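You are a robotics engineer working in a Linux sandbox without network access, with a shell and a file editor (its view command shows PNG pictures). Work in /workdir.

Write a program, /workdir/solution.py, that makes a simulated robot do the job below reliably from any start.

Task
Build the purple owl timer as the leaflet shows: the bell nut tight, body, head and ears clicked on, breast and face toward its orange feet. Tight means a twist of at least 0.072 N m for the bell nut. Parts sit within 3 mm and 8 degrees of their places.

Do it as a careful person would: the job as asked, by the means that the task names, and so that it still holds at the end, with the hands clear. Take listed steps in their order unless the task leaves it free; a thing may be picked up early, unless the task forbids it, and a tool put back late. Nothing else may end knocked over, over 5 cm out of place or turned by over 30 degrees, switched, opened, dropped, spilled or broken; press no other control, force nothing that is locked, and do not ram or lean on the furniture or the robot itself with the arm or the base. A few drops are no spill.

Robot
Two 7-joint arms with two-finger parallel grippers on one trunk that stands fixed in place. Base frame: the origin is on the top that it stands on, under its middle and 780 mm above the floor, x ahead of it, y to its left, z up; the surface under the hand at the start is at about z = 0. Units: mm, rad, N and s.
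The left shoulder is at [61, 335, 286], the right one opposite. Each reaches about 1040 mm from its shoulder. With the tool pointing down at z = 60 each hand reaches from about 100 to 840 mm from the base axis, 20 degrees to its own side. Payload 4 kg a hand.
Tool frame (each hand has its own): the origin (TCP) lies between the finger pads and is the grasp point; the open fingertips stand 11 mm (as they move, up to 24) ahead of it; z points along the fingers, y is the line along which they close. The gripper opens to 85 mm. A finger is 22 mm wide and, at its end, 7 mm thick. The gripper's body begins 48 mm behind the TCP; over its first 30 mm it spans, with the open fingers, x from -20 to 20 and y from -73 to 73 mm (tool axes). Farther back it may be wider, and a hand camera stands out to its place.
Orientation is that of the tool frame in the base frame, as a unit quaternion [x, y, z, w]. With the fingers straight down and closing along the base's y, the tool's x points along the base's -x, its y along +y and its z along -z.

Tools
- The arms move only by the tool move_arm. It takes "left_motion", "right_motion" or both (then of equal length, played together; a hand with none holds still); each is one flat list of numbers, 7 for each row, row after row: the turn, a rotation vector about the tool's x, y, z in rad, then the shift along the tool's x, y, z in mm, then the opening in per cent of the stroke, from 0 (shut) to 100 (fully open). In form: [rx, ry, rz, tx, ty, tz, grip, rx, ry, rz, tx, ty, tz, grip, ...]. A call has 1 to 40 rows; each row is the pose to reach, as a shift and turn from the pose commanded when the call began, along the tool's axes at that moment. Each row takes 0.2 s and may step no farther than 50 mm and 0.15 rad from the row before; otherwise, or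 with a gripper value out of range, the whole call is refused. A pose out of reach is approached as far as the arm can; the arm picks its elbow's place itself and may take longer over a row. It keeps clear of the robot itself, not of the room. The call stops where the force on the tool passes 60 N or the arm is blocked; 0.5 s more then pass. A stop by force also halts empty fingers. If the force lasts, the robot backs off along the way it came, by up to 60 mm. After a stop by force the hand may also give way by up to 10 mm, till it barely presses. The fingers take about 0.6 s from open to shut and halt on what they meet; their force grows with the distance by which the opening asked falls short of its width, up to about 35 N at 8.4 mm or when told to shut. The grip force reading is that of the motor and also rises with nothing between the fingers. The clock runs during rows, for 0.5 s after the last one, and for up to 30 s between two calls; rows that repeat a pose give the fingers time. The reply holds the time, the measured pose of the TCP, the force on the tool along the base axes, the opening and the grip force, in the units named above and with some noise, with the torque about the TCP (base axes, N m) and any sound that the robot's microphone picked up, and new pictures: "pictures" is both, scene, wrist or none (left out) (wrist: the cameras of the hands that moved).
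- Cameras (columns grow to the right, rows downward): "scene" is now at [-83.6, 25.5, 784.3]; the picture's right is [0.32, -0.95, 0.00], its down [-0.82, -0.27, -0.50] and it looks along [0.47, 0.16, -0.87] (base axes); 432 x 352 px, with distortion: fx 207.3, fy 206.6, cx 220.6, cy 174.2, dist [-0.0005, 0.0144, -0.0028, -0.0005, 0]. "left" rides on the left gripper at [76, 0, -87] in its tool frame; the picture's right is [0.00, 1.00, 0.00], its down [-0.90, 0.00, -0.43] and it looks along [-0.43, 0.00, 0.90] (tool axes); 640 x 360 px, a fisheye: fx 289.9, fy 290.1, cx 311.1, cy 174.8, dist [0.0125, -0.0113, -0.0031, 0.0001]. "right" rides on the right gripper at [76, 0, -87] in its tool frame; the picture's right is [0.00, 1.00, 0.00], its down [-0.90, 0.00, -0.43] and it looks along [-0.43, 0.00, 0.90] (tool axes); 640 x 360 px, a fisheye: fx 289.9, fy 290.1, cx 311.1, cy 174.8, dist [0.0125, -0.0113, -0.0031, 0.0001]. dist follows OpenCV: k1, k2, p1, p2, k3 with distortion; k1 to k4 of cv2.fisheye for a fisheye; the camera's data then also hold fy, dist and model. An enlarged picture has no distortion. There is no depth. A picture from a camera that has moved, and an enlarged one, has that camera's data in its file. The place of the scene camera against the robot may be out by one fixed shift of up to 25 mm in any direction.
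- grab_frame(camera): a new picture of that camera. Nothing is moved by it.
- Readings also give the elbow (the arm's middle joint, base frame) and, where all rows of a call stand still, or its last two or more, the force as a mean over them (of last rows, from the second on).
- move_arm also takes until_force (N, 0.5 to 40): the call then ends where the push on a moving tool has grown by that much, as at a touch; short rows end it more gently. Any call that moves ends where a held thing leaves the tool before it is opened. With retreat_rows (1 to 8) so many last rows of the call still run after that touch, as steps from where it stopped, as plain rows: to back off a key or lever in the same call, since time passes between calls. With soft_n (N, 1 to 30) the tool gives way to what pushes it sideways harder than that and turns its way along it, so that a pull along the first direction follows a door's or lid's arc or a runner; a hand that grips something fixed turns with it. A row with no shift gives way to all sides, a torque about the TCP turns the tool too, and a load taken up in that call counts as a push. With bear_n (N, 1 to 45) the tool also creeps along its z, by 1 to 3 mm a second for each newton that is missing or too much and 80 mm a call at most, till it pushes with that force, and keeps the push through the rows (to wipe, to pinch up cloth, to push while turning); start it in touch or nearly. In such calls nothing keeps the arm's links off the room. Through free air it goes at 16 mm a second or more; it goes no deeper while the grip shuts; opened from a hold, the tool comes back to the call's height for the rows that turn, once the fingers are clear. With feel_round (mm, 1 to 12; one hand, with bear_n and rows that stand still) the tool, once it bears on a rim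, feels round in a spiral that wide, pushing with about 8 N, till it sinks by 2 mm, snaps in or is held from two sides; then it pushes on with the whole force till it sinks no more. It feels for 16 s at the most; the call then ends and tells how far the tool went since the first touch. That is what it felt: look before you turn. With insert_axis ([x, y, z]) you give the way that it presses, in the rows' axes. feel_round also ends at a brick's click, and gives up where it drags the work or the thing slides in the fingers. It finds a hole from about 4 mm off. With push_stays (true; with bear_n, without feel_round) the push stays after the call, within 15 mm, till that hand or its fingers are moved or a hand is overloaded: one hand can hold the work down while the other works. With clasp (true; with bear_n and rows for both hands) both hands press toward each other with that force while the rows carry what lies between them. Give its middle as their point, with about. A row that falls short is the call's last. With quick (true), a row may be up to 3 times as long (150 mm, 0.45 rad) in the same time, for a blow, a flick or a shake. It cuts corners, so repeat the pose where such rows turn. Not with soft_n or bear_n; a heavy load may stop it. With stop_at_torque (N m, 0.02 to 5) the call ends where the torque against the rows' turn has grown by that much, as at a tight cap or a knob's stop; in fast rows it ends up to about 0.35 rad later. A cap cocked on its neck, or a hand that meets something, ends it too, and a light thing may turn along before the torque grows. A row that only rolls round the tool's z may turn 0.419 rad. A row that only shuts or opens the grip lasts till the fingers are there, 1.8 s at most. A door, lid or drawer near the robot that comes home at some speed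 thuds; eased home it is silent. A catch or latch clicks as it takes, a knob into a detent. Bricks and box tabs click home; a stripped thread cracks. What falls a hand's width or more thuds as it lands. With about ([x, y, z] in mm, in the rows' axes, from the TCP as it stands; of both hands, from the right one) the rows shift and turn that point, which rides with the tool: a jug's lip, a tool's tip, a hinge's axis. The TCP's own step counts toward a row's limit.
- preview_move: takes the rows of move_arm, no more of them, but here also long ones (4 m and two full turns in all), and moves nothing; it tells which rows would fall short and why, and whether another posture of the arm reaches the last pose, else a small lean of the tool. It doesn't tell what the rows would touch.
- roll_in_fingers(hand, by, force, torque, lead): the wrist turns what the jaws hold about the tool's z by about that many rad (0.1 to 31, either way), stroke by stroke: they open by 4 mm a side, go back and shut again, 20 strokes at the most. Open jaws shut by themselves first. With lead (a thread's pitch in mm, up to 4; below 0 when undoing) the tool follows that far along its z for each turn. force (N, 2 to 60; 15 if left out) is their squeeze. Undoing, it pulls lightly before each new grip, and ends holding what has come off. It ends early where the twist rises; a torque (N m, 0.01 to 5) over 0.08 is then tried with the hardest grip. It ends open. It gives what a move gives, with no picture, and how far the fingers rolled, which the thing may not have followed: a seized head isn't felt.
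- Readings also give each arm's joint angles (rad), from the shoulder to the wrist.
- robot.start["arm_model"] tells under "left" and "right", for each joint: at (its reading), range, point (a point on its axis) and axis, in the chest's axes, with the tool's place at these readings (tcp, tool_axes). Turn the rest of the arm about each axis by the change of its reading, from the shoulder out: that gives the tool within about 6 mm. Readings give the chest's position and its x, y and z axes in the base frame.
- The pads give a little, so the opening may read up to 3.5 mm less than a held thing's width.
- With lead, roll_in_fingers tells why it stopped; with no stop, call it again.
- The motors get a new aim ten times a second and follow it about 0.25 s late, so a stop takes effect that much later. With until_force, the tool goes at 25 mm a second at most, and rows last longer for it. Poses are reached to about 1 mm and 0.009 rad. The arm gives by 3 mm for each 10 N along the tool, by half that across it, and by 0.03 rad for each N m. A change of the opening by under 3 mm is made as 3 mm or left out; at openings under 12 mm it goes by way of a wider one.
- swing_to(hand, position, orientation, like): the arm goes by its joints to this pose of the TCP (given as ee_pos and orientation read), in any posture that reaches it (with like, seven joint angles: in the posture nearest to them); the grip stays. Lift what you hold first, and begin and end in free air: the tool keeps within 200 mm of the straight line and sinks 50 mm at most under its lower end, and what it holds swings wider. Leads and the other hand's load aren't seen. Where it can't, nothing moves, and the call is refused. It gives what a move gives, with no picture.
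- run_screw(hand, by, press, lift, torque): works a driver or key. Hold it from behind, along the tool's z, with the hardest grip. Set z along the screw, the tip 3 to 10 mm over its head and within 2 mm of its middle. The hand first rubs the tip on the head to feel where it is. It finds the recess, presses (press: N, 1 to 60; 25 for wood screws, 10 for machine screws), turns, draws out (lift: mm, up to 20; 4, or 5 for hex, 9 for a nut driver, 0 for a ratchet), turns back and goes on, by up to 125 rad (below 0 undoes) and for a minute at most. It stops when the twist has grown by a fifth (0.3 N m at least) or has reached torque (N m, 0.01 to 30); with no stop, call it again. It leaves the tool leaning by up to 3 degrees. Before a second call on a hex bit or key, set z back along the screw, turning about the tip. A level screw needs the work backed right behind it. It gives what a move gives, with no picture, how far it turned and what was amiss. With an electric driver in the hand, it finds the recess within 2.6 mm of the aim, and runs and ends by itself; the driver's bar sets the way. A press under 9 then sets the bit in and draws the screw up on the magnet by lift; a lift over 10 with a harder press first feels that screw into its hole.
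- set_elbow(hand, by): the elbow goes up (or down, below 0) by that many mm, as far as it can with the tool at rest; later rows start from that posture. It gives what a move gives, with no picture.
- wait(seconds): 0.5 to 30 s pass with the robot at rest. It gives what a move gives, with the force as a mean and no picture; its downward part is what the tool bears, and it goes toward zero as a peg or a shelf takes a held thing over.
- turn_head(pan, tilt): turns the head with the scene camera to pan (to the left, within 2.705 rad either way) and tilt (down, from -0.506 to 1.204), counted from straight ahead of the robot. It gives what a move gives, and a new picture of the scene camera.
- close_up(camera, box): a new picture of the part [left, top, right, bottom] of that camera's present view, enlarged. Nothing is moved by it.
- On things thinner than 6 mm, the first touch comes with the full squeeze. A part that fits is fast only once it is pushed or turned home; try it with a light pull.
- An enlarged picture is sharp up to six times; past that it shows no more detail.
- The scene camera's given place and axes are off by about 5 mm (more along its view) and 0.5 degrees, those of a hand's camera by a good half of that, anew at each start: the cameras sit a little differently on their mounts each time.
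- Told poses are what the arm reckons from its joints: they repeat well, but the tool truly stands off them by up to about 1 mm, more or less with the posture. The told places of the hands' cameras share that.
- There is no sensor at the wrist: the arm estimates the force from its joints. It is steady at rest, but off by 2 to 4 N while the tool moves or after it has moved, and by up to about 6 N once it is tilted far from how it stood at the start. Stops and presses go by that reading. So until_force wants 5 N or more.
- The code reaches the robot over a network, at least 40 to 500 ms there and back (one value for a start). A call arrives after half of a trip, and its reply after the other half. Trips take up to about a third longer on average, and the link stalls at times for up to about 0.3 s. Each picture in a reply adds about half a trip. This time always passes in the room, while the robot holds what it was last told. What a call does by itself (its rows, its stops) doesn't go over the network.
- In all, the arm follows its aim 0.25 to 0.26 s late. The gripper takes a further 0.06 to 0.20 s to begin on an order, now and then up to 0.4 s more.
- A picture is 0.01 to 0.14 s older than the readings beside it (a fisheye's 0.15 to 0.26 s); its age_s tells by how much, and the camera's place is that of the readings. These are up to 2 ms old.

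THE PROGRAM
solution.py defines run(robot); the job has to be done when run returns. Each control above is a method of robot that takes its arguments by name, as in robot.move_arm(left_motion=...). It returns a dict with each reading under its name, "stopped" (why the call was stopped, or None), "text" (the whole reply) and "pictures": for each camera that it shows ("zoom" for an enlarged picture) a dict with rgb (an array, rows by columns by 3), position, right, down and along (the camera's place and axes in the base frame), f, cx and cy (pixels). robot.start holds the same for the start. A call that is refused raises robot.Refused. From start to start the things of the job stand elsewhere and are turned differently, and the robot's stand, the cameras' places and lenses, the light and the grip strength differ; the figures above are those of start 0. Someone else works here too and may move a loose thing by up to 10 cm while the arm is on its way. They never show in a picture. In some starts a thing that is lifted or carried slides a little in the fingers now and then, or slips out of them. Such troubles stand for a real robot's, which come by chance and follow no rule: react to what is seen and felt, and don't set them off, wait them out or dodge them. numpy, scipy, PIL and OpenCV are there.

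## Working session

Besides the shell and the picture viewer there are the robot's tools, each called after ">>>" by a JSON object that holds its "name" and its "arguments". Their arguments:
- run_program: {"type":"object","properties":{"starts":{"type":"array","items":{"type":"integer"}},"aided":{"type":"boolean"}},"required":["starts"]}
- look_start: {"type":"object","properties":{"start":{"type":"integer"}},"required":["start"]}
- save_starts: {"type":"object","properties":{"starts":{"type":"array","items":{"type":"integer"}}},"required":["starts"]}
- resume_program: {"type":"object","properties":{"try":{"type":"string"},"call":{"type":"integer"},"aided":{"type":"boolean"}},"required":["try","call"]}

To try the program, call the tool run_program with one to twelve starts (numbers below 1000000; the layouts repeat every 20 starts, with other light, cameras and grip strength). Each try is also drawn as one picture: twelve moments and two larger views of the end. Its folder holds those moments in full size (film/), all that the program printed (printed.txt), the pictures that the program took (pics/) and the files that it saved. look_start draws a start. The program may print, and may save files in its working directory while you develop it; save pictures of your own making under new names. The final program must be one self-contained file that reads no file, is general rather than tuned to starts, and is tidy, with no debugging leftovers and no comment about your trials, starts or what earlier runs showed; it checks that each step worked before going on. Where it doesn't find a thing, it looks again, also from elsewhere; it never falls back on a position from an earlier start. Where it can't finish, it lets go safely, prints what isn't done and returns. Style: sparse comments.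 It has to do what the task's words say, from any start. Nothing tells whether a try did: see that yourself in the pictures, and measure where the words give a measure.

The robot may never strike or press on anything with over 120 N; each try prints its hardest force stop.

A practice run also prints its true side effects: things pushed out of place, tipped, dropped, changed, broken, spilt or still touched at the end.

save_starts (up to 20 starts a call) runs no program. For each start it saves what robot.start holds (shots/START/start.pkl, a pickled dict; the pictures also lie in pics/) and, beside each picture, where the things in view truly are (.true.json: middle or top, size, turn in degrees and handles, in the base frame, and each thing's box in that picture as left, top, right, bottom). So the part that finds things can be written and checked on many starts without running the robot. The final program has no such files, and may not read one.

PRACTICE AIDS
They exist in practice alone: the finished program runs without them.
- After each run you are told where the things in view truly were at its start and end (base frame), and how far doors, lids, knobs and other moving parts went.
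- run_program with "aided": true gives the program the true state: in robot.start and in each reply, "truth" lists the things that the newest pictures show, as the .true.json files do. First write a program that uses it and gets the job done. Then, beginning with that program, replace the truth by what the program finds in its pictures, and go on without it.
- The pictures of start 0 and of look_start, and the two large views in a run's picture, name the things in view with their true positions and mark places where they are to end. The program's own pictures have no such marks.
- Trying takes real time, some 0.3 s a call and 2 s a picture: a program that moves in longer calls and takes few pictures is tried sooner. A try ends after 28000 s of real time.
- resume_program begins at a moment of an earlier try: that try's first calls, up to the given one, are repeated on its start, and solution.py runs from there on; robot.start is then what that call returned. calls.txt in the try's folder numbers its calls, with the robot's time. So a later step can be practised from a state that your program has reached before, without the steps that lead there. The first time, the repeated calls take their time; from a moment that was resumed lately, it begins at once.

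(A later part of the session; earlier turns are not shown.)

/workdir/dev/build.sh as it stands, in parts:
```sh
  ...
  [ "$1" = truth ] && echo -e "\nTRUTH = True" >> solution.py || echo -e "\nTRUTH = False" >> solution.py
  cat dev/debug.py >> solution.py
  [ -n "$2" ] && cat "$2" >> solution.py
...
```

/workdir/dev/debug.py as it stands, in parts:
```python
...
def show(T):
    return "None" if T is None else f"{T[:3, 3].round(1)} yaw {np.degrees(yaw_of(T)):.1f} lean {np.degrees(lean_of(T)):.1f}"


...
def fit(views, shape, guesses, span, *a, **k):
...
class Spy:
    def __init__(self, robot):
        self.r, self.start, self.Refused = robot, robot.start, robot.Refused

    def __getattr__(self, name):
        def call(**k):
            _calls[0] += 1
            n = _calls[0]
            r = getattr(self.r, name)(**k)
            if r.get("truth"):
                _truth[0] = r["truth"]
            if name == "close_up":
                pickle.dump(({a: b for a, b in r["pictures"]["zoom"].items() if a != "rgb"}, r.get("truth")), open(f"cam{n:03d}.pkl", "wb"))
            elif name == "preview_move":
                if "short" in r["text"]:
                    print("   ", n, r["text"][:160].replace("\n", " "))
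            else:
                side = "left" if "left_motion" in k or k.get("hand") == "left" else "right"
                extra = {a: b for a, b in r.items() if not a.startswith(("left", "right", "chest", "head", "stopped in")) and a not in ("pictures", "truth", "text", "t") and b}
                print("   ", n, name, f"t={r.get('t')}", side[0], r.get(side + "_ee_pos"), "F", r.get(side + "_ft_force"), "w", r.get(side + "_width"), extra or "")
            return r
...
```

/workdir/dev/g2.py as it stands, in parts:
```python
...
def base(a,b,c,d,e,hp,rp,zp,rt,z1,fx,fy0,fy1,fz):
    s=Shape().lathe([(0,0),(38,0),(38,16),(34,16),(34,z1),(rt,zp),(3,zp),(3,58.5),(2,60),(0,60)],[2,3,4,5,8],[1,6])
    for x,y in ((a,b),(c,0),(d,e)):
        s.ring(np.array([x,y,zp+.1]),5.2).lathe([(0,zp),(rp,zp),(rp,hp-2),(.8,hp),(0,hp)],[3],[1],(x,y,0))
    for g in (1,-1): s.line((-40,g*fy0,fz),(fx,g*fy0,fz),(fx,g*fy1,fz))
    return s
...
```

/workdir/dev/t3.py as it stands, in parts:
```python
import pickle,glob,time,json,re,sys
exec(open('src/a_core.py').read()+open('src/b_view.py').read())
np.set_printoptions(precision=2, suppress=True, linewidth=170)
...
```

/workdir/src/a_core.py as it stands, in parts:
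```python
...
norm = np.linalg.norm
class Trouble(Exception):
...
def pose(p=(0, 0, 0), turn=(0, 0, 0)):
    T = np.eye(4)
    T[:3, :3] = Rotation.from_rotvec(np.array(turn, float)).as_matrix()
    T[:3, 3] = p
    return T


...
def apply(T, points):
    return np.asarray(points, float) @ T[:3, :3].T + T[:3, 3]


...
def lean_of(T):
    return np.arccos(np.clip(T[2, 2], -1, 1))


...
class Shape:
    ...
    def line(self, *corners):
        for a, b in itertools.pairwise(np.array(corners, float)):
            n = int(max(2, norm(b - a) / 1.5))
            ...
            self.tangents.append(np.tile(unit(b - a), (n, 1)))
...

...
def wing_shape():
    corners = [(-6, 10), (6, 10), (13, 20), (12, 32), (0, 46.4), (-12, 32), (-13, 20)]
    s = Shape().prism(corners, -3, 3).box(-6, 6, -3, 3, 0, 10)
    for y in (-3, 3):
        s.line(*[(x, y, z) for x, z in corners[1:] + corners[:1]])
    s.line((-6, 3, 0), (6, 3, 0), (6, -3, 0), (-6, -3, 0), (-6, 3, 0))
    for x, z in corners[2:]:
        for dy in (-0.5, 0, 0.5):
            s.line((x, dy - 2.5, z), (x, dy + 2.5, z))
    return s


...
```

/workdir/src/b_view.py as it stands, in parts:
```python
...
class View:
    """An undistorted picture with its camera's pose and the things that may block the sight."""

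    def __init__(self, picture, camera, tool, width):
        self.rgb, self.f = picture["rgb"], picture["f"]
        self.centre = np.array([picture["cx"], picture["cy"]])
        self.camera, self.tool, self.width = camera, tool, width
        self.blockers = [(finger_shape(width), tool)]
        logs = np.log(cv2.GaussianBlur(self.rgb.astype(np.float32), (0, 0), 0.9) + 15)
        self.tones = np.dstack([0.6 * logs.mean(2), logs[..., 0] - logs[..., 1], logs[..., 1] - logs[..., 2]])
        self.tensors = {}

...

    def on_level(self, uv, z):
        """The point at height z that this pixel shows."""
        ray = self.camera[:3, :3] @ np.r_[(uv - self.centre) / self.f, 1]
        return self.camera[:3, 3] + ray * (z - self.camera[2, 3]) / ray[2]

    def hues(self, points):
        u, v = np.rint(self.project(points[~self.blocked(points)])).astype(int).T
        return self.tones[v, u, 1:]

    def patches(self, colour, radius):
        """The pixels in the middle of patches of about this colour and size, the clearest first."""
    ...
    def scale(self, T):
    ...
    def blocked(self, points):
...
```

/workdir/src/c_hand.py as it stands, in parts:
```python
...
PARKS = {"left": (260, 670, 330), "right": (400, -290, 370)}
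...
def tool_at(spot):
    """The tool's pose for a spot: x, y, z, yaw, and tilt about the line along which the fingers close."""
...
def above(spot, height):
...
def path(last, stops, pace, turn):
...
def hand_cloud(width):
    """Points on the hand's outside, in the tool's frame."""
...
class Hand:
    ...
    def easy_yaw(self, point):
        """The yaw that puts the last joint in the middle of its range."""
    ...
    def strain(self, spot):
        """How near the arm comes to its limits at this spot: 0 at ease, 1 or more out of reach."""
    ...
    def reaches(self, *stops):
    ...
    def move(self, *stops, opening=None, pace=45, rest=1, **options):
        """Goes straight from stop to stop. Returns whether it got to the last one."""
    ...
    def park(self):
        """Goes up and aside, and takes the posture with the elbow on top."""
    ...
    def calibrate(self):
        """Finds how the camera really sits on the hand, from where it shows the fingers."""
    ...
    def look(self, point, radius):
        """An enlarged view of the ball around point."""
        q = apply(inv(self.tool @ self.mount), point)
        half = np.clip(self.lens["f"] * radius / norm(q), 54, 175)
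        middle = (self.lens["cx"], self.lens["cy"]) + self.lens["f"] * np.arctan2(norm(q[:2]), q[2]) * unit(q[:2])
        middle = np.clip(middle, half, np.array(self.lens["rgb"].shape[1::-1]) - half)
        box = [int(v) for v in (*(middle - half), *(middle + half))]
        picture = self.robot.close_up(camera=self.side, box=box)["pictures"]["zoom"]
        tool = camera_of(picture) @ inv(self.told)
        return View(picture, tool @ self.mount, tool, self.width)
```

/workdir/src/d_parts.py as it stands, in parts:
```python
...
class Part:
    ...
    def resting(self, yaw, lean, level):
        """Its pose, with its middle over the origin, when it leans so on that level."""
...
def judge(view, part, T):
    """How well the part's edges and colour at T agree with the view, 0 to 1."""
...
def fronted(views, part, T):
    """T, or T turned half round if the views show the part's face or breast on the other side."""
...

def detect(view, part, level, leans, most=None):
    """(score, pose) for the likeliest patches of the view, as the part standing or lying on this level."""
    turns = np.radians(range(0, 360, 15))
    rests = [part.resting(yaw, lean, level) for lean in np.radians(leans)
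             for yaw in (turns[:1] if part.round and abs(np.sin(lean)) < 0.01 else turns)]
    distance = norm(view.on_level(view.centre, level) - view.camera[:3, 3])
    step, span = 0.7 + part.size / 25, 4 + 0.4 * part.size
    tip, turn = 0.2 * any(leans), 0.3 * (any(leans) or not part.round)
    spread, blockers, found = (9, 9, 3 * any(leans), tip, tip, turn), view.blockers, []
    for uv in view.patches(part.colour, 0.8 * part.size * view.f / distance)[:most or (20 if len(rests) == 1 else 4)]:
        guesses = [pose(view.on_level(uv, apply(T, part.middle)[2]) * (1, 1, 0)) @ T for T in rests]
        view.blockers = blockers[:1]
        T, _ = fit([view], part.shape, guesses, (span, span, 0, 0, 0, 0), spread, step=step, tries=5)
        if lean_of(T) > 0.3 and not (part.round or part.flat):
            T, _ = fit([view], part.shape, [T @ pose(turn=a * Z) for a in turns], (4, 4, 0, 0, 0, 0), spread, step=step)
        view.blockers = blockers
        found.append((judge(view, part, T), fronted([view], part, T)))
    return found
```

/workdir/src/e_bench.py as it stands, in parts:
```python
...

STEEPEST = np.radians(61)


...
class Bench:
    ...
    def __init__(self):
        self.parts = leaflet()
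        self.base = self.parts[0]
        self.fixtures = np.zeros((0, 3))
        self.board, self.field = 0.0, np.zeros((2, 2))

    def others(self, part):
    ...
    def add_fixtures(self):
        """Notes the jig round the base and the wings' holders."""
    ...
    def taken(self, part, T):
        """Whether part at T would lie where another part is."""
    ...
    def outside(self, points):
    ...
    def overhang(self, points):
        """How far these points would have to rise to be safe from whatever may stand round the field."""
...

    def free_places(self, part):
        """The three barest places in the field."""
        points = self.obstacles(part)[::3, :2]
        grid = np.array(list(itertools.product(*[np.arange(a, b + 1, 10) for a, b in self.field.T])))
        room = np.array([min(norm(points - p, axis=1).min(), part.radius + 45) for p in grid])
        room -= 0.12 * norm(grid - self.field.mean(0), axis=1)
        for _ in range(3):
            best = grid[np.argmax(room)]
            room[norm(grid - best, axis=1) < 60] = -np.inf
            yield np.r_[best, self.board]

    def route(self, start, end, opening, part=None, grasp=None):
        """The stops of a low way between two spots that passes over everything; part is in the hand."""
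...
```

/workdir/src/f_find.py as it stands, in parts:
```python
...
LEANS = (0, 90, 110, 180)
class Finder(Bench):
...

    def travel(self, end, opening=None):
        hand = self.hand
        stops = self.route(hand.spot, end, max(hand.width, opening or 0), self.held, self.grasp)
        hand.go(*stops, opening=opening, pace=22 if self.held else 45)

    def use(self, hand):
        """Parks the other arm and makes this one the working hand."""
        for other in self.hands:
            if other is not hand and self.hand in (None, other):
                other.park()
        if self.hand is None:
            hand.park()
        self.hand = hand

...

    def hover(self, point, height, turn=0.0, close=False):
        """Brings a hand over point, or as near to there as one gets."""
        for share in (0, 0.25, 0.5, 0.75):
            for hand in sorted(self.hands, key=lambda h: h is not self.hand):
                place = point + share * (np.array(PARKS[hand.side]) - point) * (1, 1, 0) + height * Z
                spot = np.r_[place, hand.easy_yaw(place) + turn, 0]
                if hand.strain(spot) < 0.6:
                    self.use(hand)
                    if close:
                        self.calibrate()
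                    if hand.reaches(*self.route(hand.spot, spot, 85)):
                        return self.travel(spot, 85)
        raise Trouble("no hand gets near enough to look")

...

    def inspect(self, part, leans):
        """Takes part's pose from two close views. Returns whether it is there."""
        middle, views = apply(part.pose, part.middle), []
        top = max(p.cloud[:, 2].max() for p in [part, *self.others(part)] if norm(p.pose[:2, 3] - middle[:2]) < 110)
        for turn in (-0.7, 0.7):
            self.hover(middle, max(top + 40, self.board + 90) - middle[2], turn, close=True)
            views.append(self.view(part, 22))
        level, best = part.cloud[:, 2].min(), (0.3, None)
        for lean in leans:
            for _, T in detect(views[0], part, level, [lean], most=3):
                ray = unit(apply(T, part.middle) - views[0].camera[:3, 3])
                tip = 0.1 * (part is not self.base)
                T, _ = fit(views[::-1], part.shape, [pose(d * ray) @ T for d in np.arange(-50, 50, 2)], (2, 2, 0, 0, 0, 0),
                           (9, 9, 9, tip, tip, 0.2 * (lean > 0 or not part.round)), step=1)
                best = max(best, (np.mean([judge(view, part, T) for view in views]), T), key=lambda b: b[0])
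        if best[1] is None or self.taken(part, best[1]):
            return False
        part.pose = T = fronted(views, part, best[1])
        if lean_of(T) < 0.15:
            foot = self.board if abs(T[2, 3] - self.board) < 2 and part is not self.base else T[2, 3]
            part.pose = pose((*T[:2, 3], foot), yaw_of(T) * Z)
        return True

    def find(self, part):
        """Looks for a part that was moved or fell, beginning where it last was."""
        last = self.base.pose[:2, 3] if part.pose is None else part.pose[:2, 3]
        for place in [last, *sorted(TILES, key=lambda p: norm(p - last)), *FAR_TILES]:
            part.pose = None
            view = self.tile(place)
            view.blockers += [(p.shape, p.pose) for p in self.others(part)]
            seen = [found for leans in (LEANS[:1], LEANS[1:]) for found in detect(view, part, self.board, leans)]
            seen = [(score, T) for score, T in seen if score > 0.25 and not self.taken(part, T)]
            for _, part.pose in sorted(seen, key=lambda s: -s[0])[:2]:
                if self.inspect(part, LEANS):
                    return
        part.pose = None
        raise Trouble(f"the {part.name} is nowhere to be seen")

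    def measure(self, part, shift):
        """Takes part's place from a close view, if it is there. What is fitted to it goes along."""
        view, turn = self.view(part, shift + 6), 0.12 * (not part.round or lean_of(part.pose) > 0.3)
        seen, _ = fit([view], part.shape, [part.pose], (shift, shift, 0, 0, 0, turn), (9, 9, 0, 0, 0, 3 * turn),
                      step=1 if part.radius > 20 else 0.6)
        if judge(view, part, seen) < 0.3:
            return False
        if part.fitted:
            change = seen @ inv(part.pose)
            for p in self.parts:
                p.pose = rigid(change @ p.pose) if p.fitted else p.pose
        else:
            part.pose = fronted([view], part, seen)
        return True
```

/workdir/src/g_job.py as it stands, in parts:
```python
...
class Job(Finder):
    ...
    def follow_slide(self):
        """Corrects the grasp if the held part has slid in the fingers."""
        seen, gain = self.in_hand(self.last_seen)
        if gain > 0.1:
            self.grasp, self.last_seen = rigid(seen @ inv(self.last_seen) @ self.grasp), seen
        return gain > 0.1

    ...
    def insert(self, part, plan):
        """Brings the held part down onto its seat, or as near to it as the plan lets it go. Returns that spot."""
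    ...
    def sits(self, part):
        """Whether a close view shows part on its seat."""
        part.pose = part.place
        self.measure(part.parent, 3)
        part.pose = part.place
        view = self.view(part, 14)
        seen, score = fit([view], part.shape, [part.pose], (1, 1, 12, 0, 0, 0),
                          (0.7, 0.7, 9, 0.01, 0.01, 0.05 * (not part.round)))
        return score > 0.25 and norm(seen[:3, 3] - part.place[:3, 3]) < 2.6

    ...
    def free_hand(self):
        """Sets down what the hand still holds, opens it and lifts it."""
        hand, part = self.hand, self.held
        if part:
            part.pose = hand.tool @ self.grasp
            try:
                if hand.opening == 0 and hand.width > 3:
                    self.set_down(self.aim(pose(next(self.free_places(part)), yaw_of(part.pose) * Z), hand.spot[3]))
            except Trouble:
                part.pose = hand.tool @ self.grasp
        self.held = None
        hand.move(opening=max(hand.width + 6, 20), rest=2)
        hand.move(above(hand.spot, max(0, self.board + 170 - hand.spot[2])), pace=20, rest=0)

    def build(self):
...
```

```bash
cd /workdir; python - <<'E'
def sub(p, *pairs):
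    s=open(p).read()
    for a,b in pairs:
        assert s.count(a)==1,(p,a,s.count(a))
        s=s.replace(a,b)
    open(p,'w').write(s)
open('/workdir/dev/ed.py','w').write('''def sub(p, *pairs):
    p='/workdir/'+p
    s=open(p).read()
    for a,b in pairs:
        assert s.count(a)==1,(p,a,s.count(a))
        s=s.replace(a,b)
    open(p,'w').write(s)
def between(p, a, b, new):
    p='/workdir/'+p
    s=open(p).read()
    i=s.index(a); j=s.index(b,i) if b else len(s)
    open(p,'w').write(s[:i]+new+s[j:])
''')
E
python - <<'E'
import sys; sys.path.insert(0,'/workdir/dev')
from ed import *
sub('src/a_core.py',('''        s.line(*[(x, y, z) for x, z in corners[1:] + corners[:1]])
    s.line((-6, 3, 0), (6, 3, 0), (6, -3, 0), (-6, -3, 0), (-6, 3, 0))
''','''        s.line(*[(x, y, z) for x, z in [(6, 0), *corners[1:], corners[0], (-6, 0), (6, 0)]])
'''),('''    for x, z in corners[2:]:
''','''    for x, z in [*corners[2:], (6, 0), (-6, 0)]:
'''))
sub('src/b_view.py',('''    def __init__(self, picture, camera, tool, width):
        self.rgb, self.f = picture["rgb"], picture["f"]
''','''    def __init__(self, picture, camera, tool, width, point, radius):
        self.rgb, self.f, self.point, self.radius = picture["rgb"], picture["f"], point, radius
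'''),('''"""An undistorted picture with its camera's pose and the things that may block the sight."""''','''"""An undistorted picture of the ball round point, with its camera's pose and what may block the sight."""'''))
between('src/b_view.py','    def on_level(','    def hues(','''    def on_level(self, uv, z):
        """The points at height z that these pixels show."""
        rays = np.c_[(uv - self.centre) / self.f, np.ones(len(uv))] @ self.camera[:3, :3].T
        return self.camera[:3, 3] + rays * (z - self.camera[2, 3]) / rays[:, 2:]

''')
sub('src/c_hand.py',('return View(picture, tool @ self.mount, tool, self.width)','return View(picture, tool @ self.mount, tool, self.width, point, radius)'))
between('src/d_parts.py','def detect(',None,'''def detect(view, part, level, leans, most=None):
    """(score, pose) for the likeliest patches of the view, as the part standing or lying on this level."""
    turns = np.radians(range(0, 360, 15))
    rests = [part.resting(yaw, lean, level) for lean in np.radians(leans)
             for yaw in (turns[:1] if part.round and abs(np.sin(lean)) < 0.01 else turns)]
    step, span = 0.7 + part.size / 25, 4 + 0.4 * part.size
    tip, turn = 0.2 * any(leans), 0.3 * (any(leans) or not part.round)
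    spread, blockers, found = (9, 9, 3 * any(leans), tip, tip, turn), view.blockers, []
    seeds = view.patches(part.colour, 0.8 * part.size * view.scale(pose(view.point)))
    middles = view.on_level(seeds, apply(rests[0], part.middle)[2])
    seeds = seeds[(abs(middles - view.point)[:, :2].max(1) < 0.85 * view.radius) & ~view.blocked(middles)]
    for uv in seeds[:most or (16 if len(rests) == 1 else 4)]:
        guesses = [pose(view.on_level([uv], apply(T, part.middle)[2])[0] * (1, 1, 0)) @ T for T in rests]
        view.blockers = blockers[:1]
        T, _ = fit([view], part.shape, guesses, (span, span, 0, 0, 0, 0), spread, step=step, tries=5)
        if lean_of(T) > 0.3 and not (part.round or part.flat):
            T, _ = fit([view], part.shape, [T @ pose(turn=a * Z) for a in turns], (4, 4, 0, 0, 0, 0), spread, step=step)
        view.blockers = blockers
        found.append((judge(view, part, T), fronted([view], part, T)))
    return found
''')
sub('src/e_bench.py',('''self.board, self.field = 0.0, np.zeros((2, 2))''','''self.board, self.field = 30.0, np.array(WORK_AREA, float)'''),
('''STEEPEST = np.radians(61)
''','''WORK_AREA = (230, -80), (400, 430)
STEEPEST = np.radians(61)
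'''),
('''    def free_places(self, part):''','''    def tiles(self, margin):
        """Places to look at, so as to cover the field and this much more."""
        xs, ys = (np.linspace(a - margin, b + margin, 2 + int((b - a + 2 * margin) / 200)) for a, b in self.field.T)
        return [np.array([x, y]) for k, x in enumerate(xs) for y in ys[::1 if k % 2 else -1]]

    def free_places(self, part):'''))
between('src/f_find.py','TILES = ','LEANS =','')
between('src/f_find.py','    def travel(','    def use(','''    def travel(self, end, opening=None):
        hand = self.hand
        for _ in range(3):
            stops = self.route(hand.spot, end, max(hand.width, opening or 0), self.held, self.grasp)
            if hand.move(*stops, opening=opening, pace=22 if self.held else 45):
                return
            if hand.reply["stopped"]:
                raise Trouble(f"the {hand.side} hand met something on its way")
        raise Trouble(f"the {hand.side} arm fell short")

''')
between('src/f_find.py','    def hover(','    def inspect(','''    def hover(self, point, turn=0.0, close=False):
        """Brings a hand to point, or as near to it as one gets safely."""
        for share in (0, 0.2, 0.4, 0.6):
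            for hand in sorted(self.hands, key=lambda h: h is not self.hand):
                place = point + share * (np.array(PARKS[hand.side]) - point) * (1, 1, 0)
                spot = np.r_[place, hand.easy_yaw(place) + turn, 0]
                spot[2] += max(0, self.overhang(apply(tool_at(spot), hand_cloud(85))))
                if hand.strain(spot) < 0.6:
                    self.use(hand)
                    if close:
                        self.calibrate()
                    if hand.reaches(*self.route(hand.spot, spot, 85)):
                        return self.travel(spot, 85)
        raise Trouble("no hand gets near enough to look")

    def tile(self, place, turn):
        self.hover(np.r_[place, self.board + 245], turn)
        return self.hand.look(np.r_[place, self.board], 130)

    def among(self, view, part):
        """The view, with the other parts in it as things that may hide part."""
        view.blockers[1:] = [(p.shape, p.pose) for p in self.others(part)
                             if norm(p.pose[:2, 3] - view.point[:2]) < 1.4 * view.radius + p.radius + p.height]
        return view

    def view(self, part, margin):
        return self.among(self.hand.look(apply(part.pose, part.middle), part.size + margin), part)

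    def survey(self):
        for hand in self.hands:
            hand.park()
        self.hand, base = self.hands[0], self.base
        for turn, places in [(0, self.tiles(0)), (1.2, self.tiles(80))]:
            self.board, self.field, base.pose = 30, np.array(WORK_AREA, float), None
            views = [self.tile(place, turn) for place in places]
            seen = [found for view in views for found in detect(view, base, self.board, [0])]
            for score, base.pose in sorted(seen, key=lambda s: -s[0])[:3]:
                if score > 0.2 and self.inspect(base, [0]):
                    self.board = base.pose[2, 3]
                    return self.take_stock(views)
        raise Trouble("the base is nowhere to be seen")

    def take_stock(self, views):
        """Places the parts, the large ones first, since a small one may be mistaken for a piece of them."""
        for part in sorted(self.parts[1:], key=lambda p: -p.size):
            seen = [found for view in views for found in detect(self.among(view, part), part, self.board, [0])]
            seen = [(score, T) for score, T in seen if score > 0.3 and not self.taken(part, T)]
            part.pose = max(seen, key=lambda s: s[0], default=(0, None))[1]
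        places = np.array([p.pose[:2, 3] for p in self.others(None)])
        self.field = np.array([places.min(0), places.max(0)])
        self.add_fixtures()

''')
sub('src/f_find.py',('self.hover(middle, max(top + 40, self.board + 90) - middle[2], turn, close=True)','self.hover(np.r_[middle[:2], max(top + 40, self.board + 90)], turn, close=True)'),
('''        seen, _ = fit([view], part.shape, [part.pose], (shift, shift, 0, 0, 0, turn), (9, 9, 0, 0, 0, 3 * turn),
                      step=1 if part.radius > 20 else 0.6)
        if judge(view, part, seen) < 0.3:''','''        seen, score = fit([view], part.shape, [part.pose], (shift, shift, 0, 0, 0, turn), (9, 9, 0, 0, 0, 3 * turn),
                          step=1 if part.radius > 20 else 0.6)
        if (score if part.fitted else judge(view, part, seen)) < 0.3:'''))
between('src/f_find.py','    def find(','    def measure(','''    def find(self, part):
        """Looks for a part that was moved or fell, beginning where it last was."""
        last = self.base.pose[:2, 3] if part.pose is None else part.pose[:2, 3]
        for turn, margin in ((0, 0), (1.2, 60)):
            for place in [last, *sorted(self.tiles(margin), key=lambda p: norm(p - last))]:
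                part.pose = None
                view = self.among(self.tile(place, turn), part)
                seen = [found for leans in (LEANS[:1], LEANS[1:]) for found in detect(view, part, self.board, leans)]
                seen = [(score, T) for score, T in seen
                        if score > 0.27 and not self.taken(part, T) and self.outside(T[:3, 3]) < 120]
                for _, part.pose in sorted(seen, key=lambda s: -s[0])[:2]:
                    if self.inspect(part, LEANS):
                        return
        part.pose = None
        raise Trouble(f"the {part.name} is nowhere to be seen")

''')
sub('src/g_job.py',('''        if gain > 0.1:
            self.grasp''','''        if gain > 9:
            self.grasp'''),
('''        return score > 0.25 and norm(seen[:3, 3] - part.place[:3, 3]) < 2.6''','''        return score > 0.3 and -5 < seen[2, 3] - part.place[2, 3] < 2.6'''),
('''        hand.move(above(hand.spot, max(0, self.board + 170 - hand.spot[2])), pace=20, rest=0)
''','''        hand.move(above(hand.spot, 40), pace=10, rest=0)
        hand.park()
'''))
sub('dev/debug.py',('''extra or "")''','''extra or "", r["text"][:250].replace("\\n", " ") if "short" in r["text"] else "")'''))
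E
dev/build.sh debug && echo ok
```

```text
ok
```

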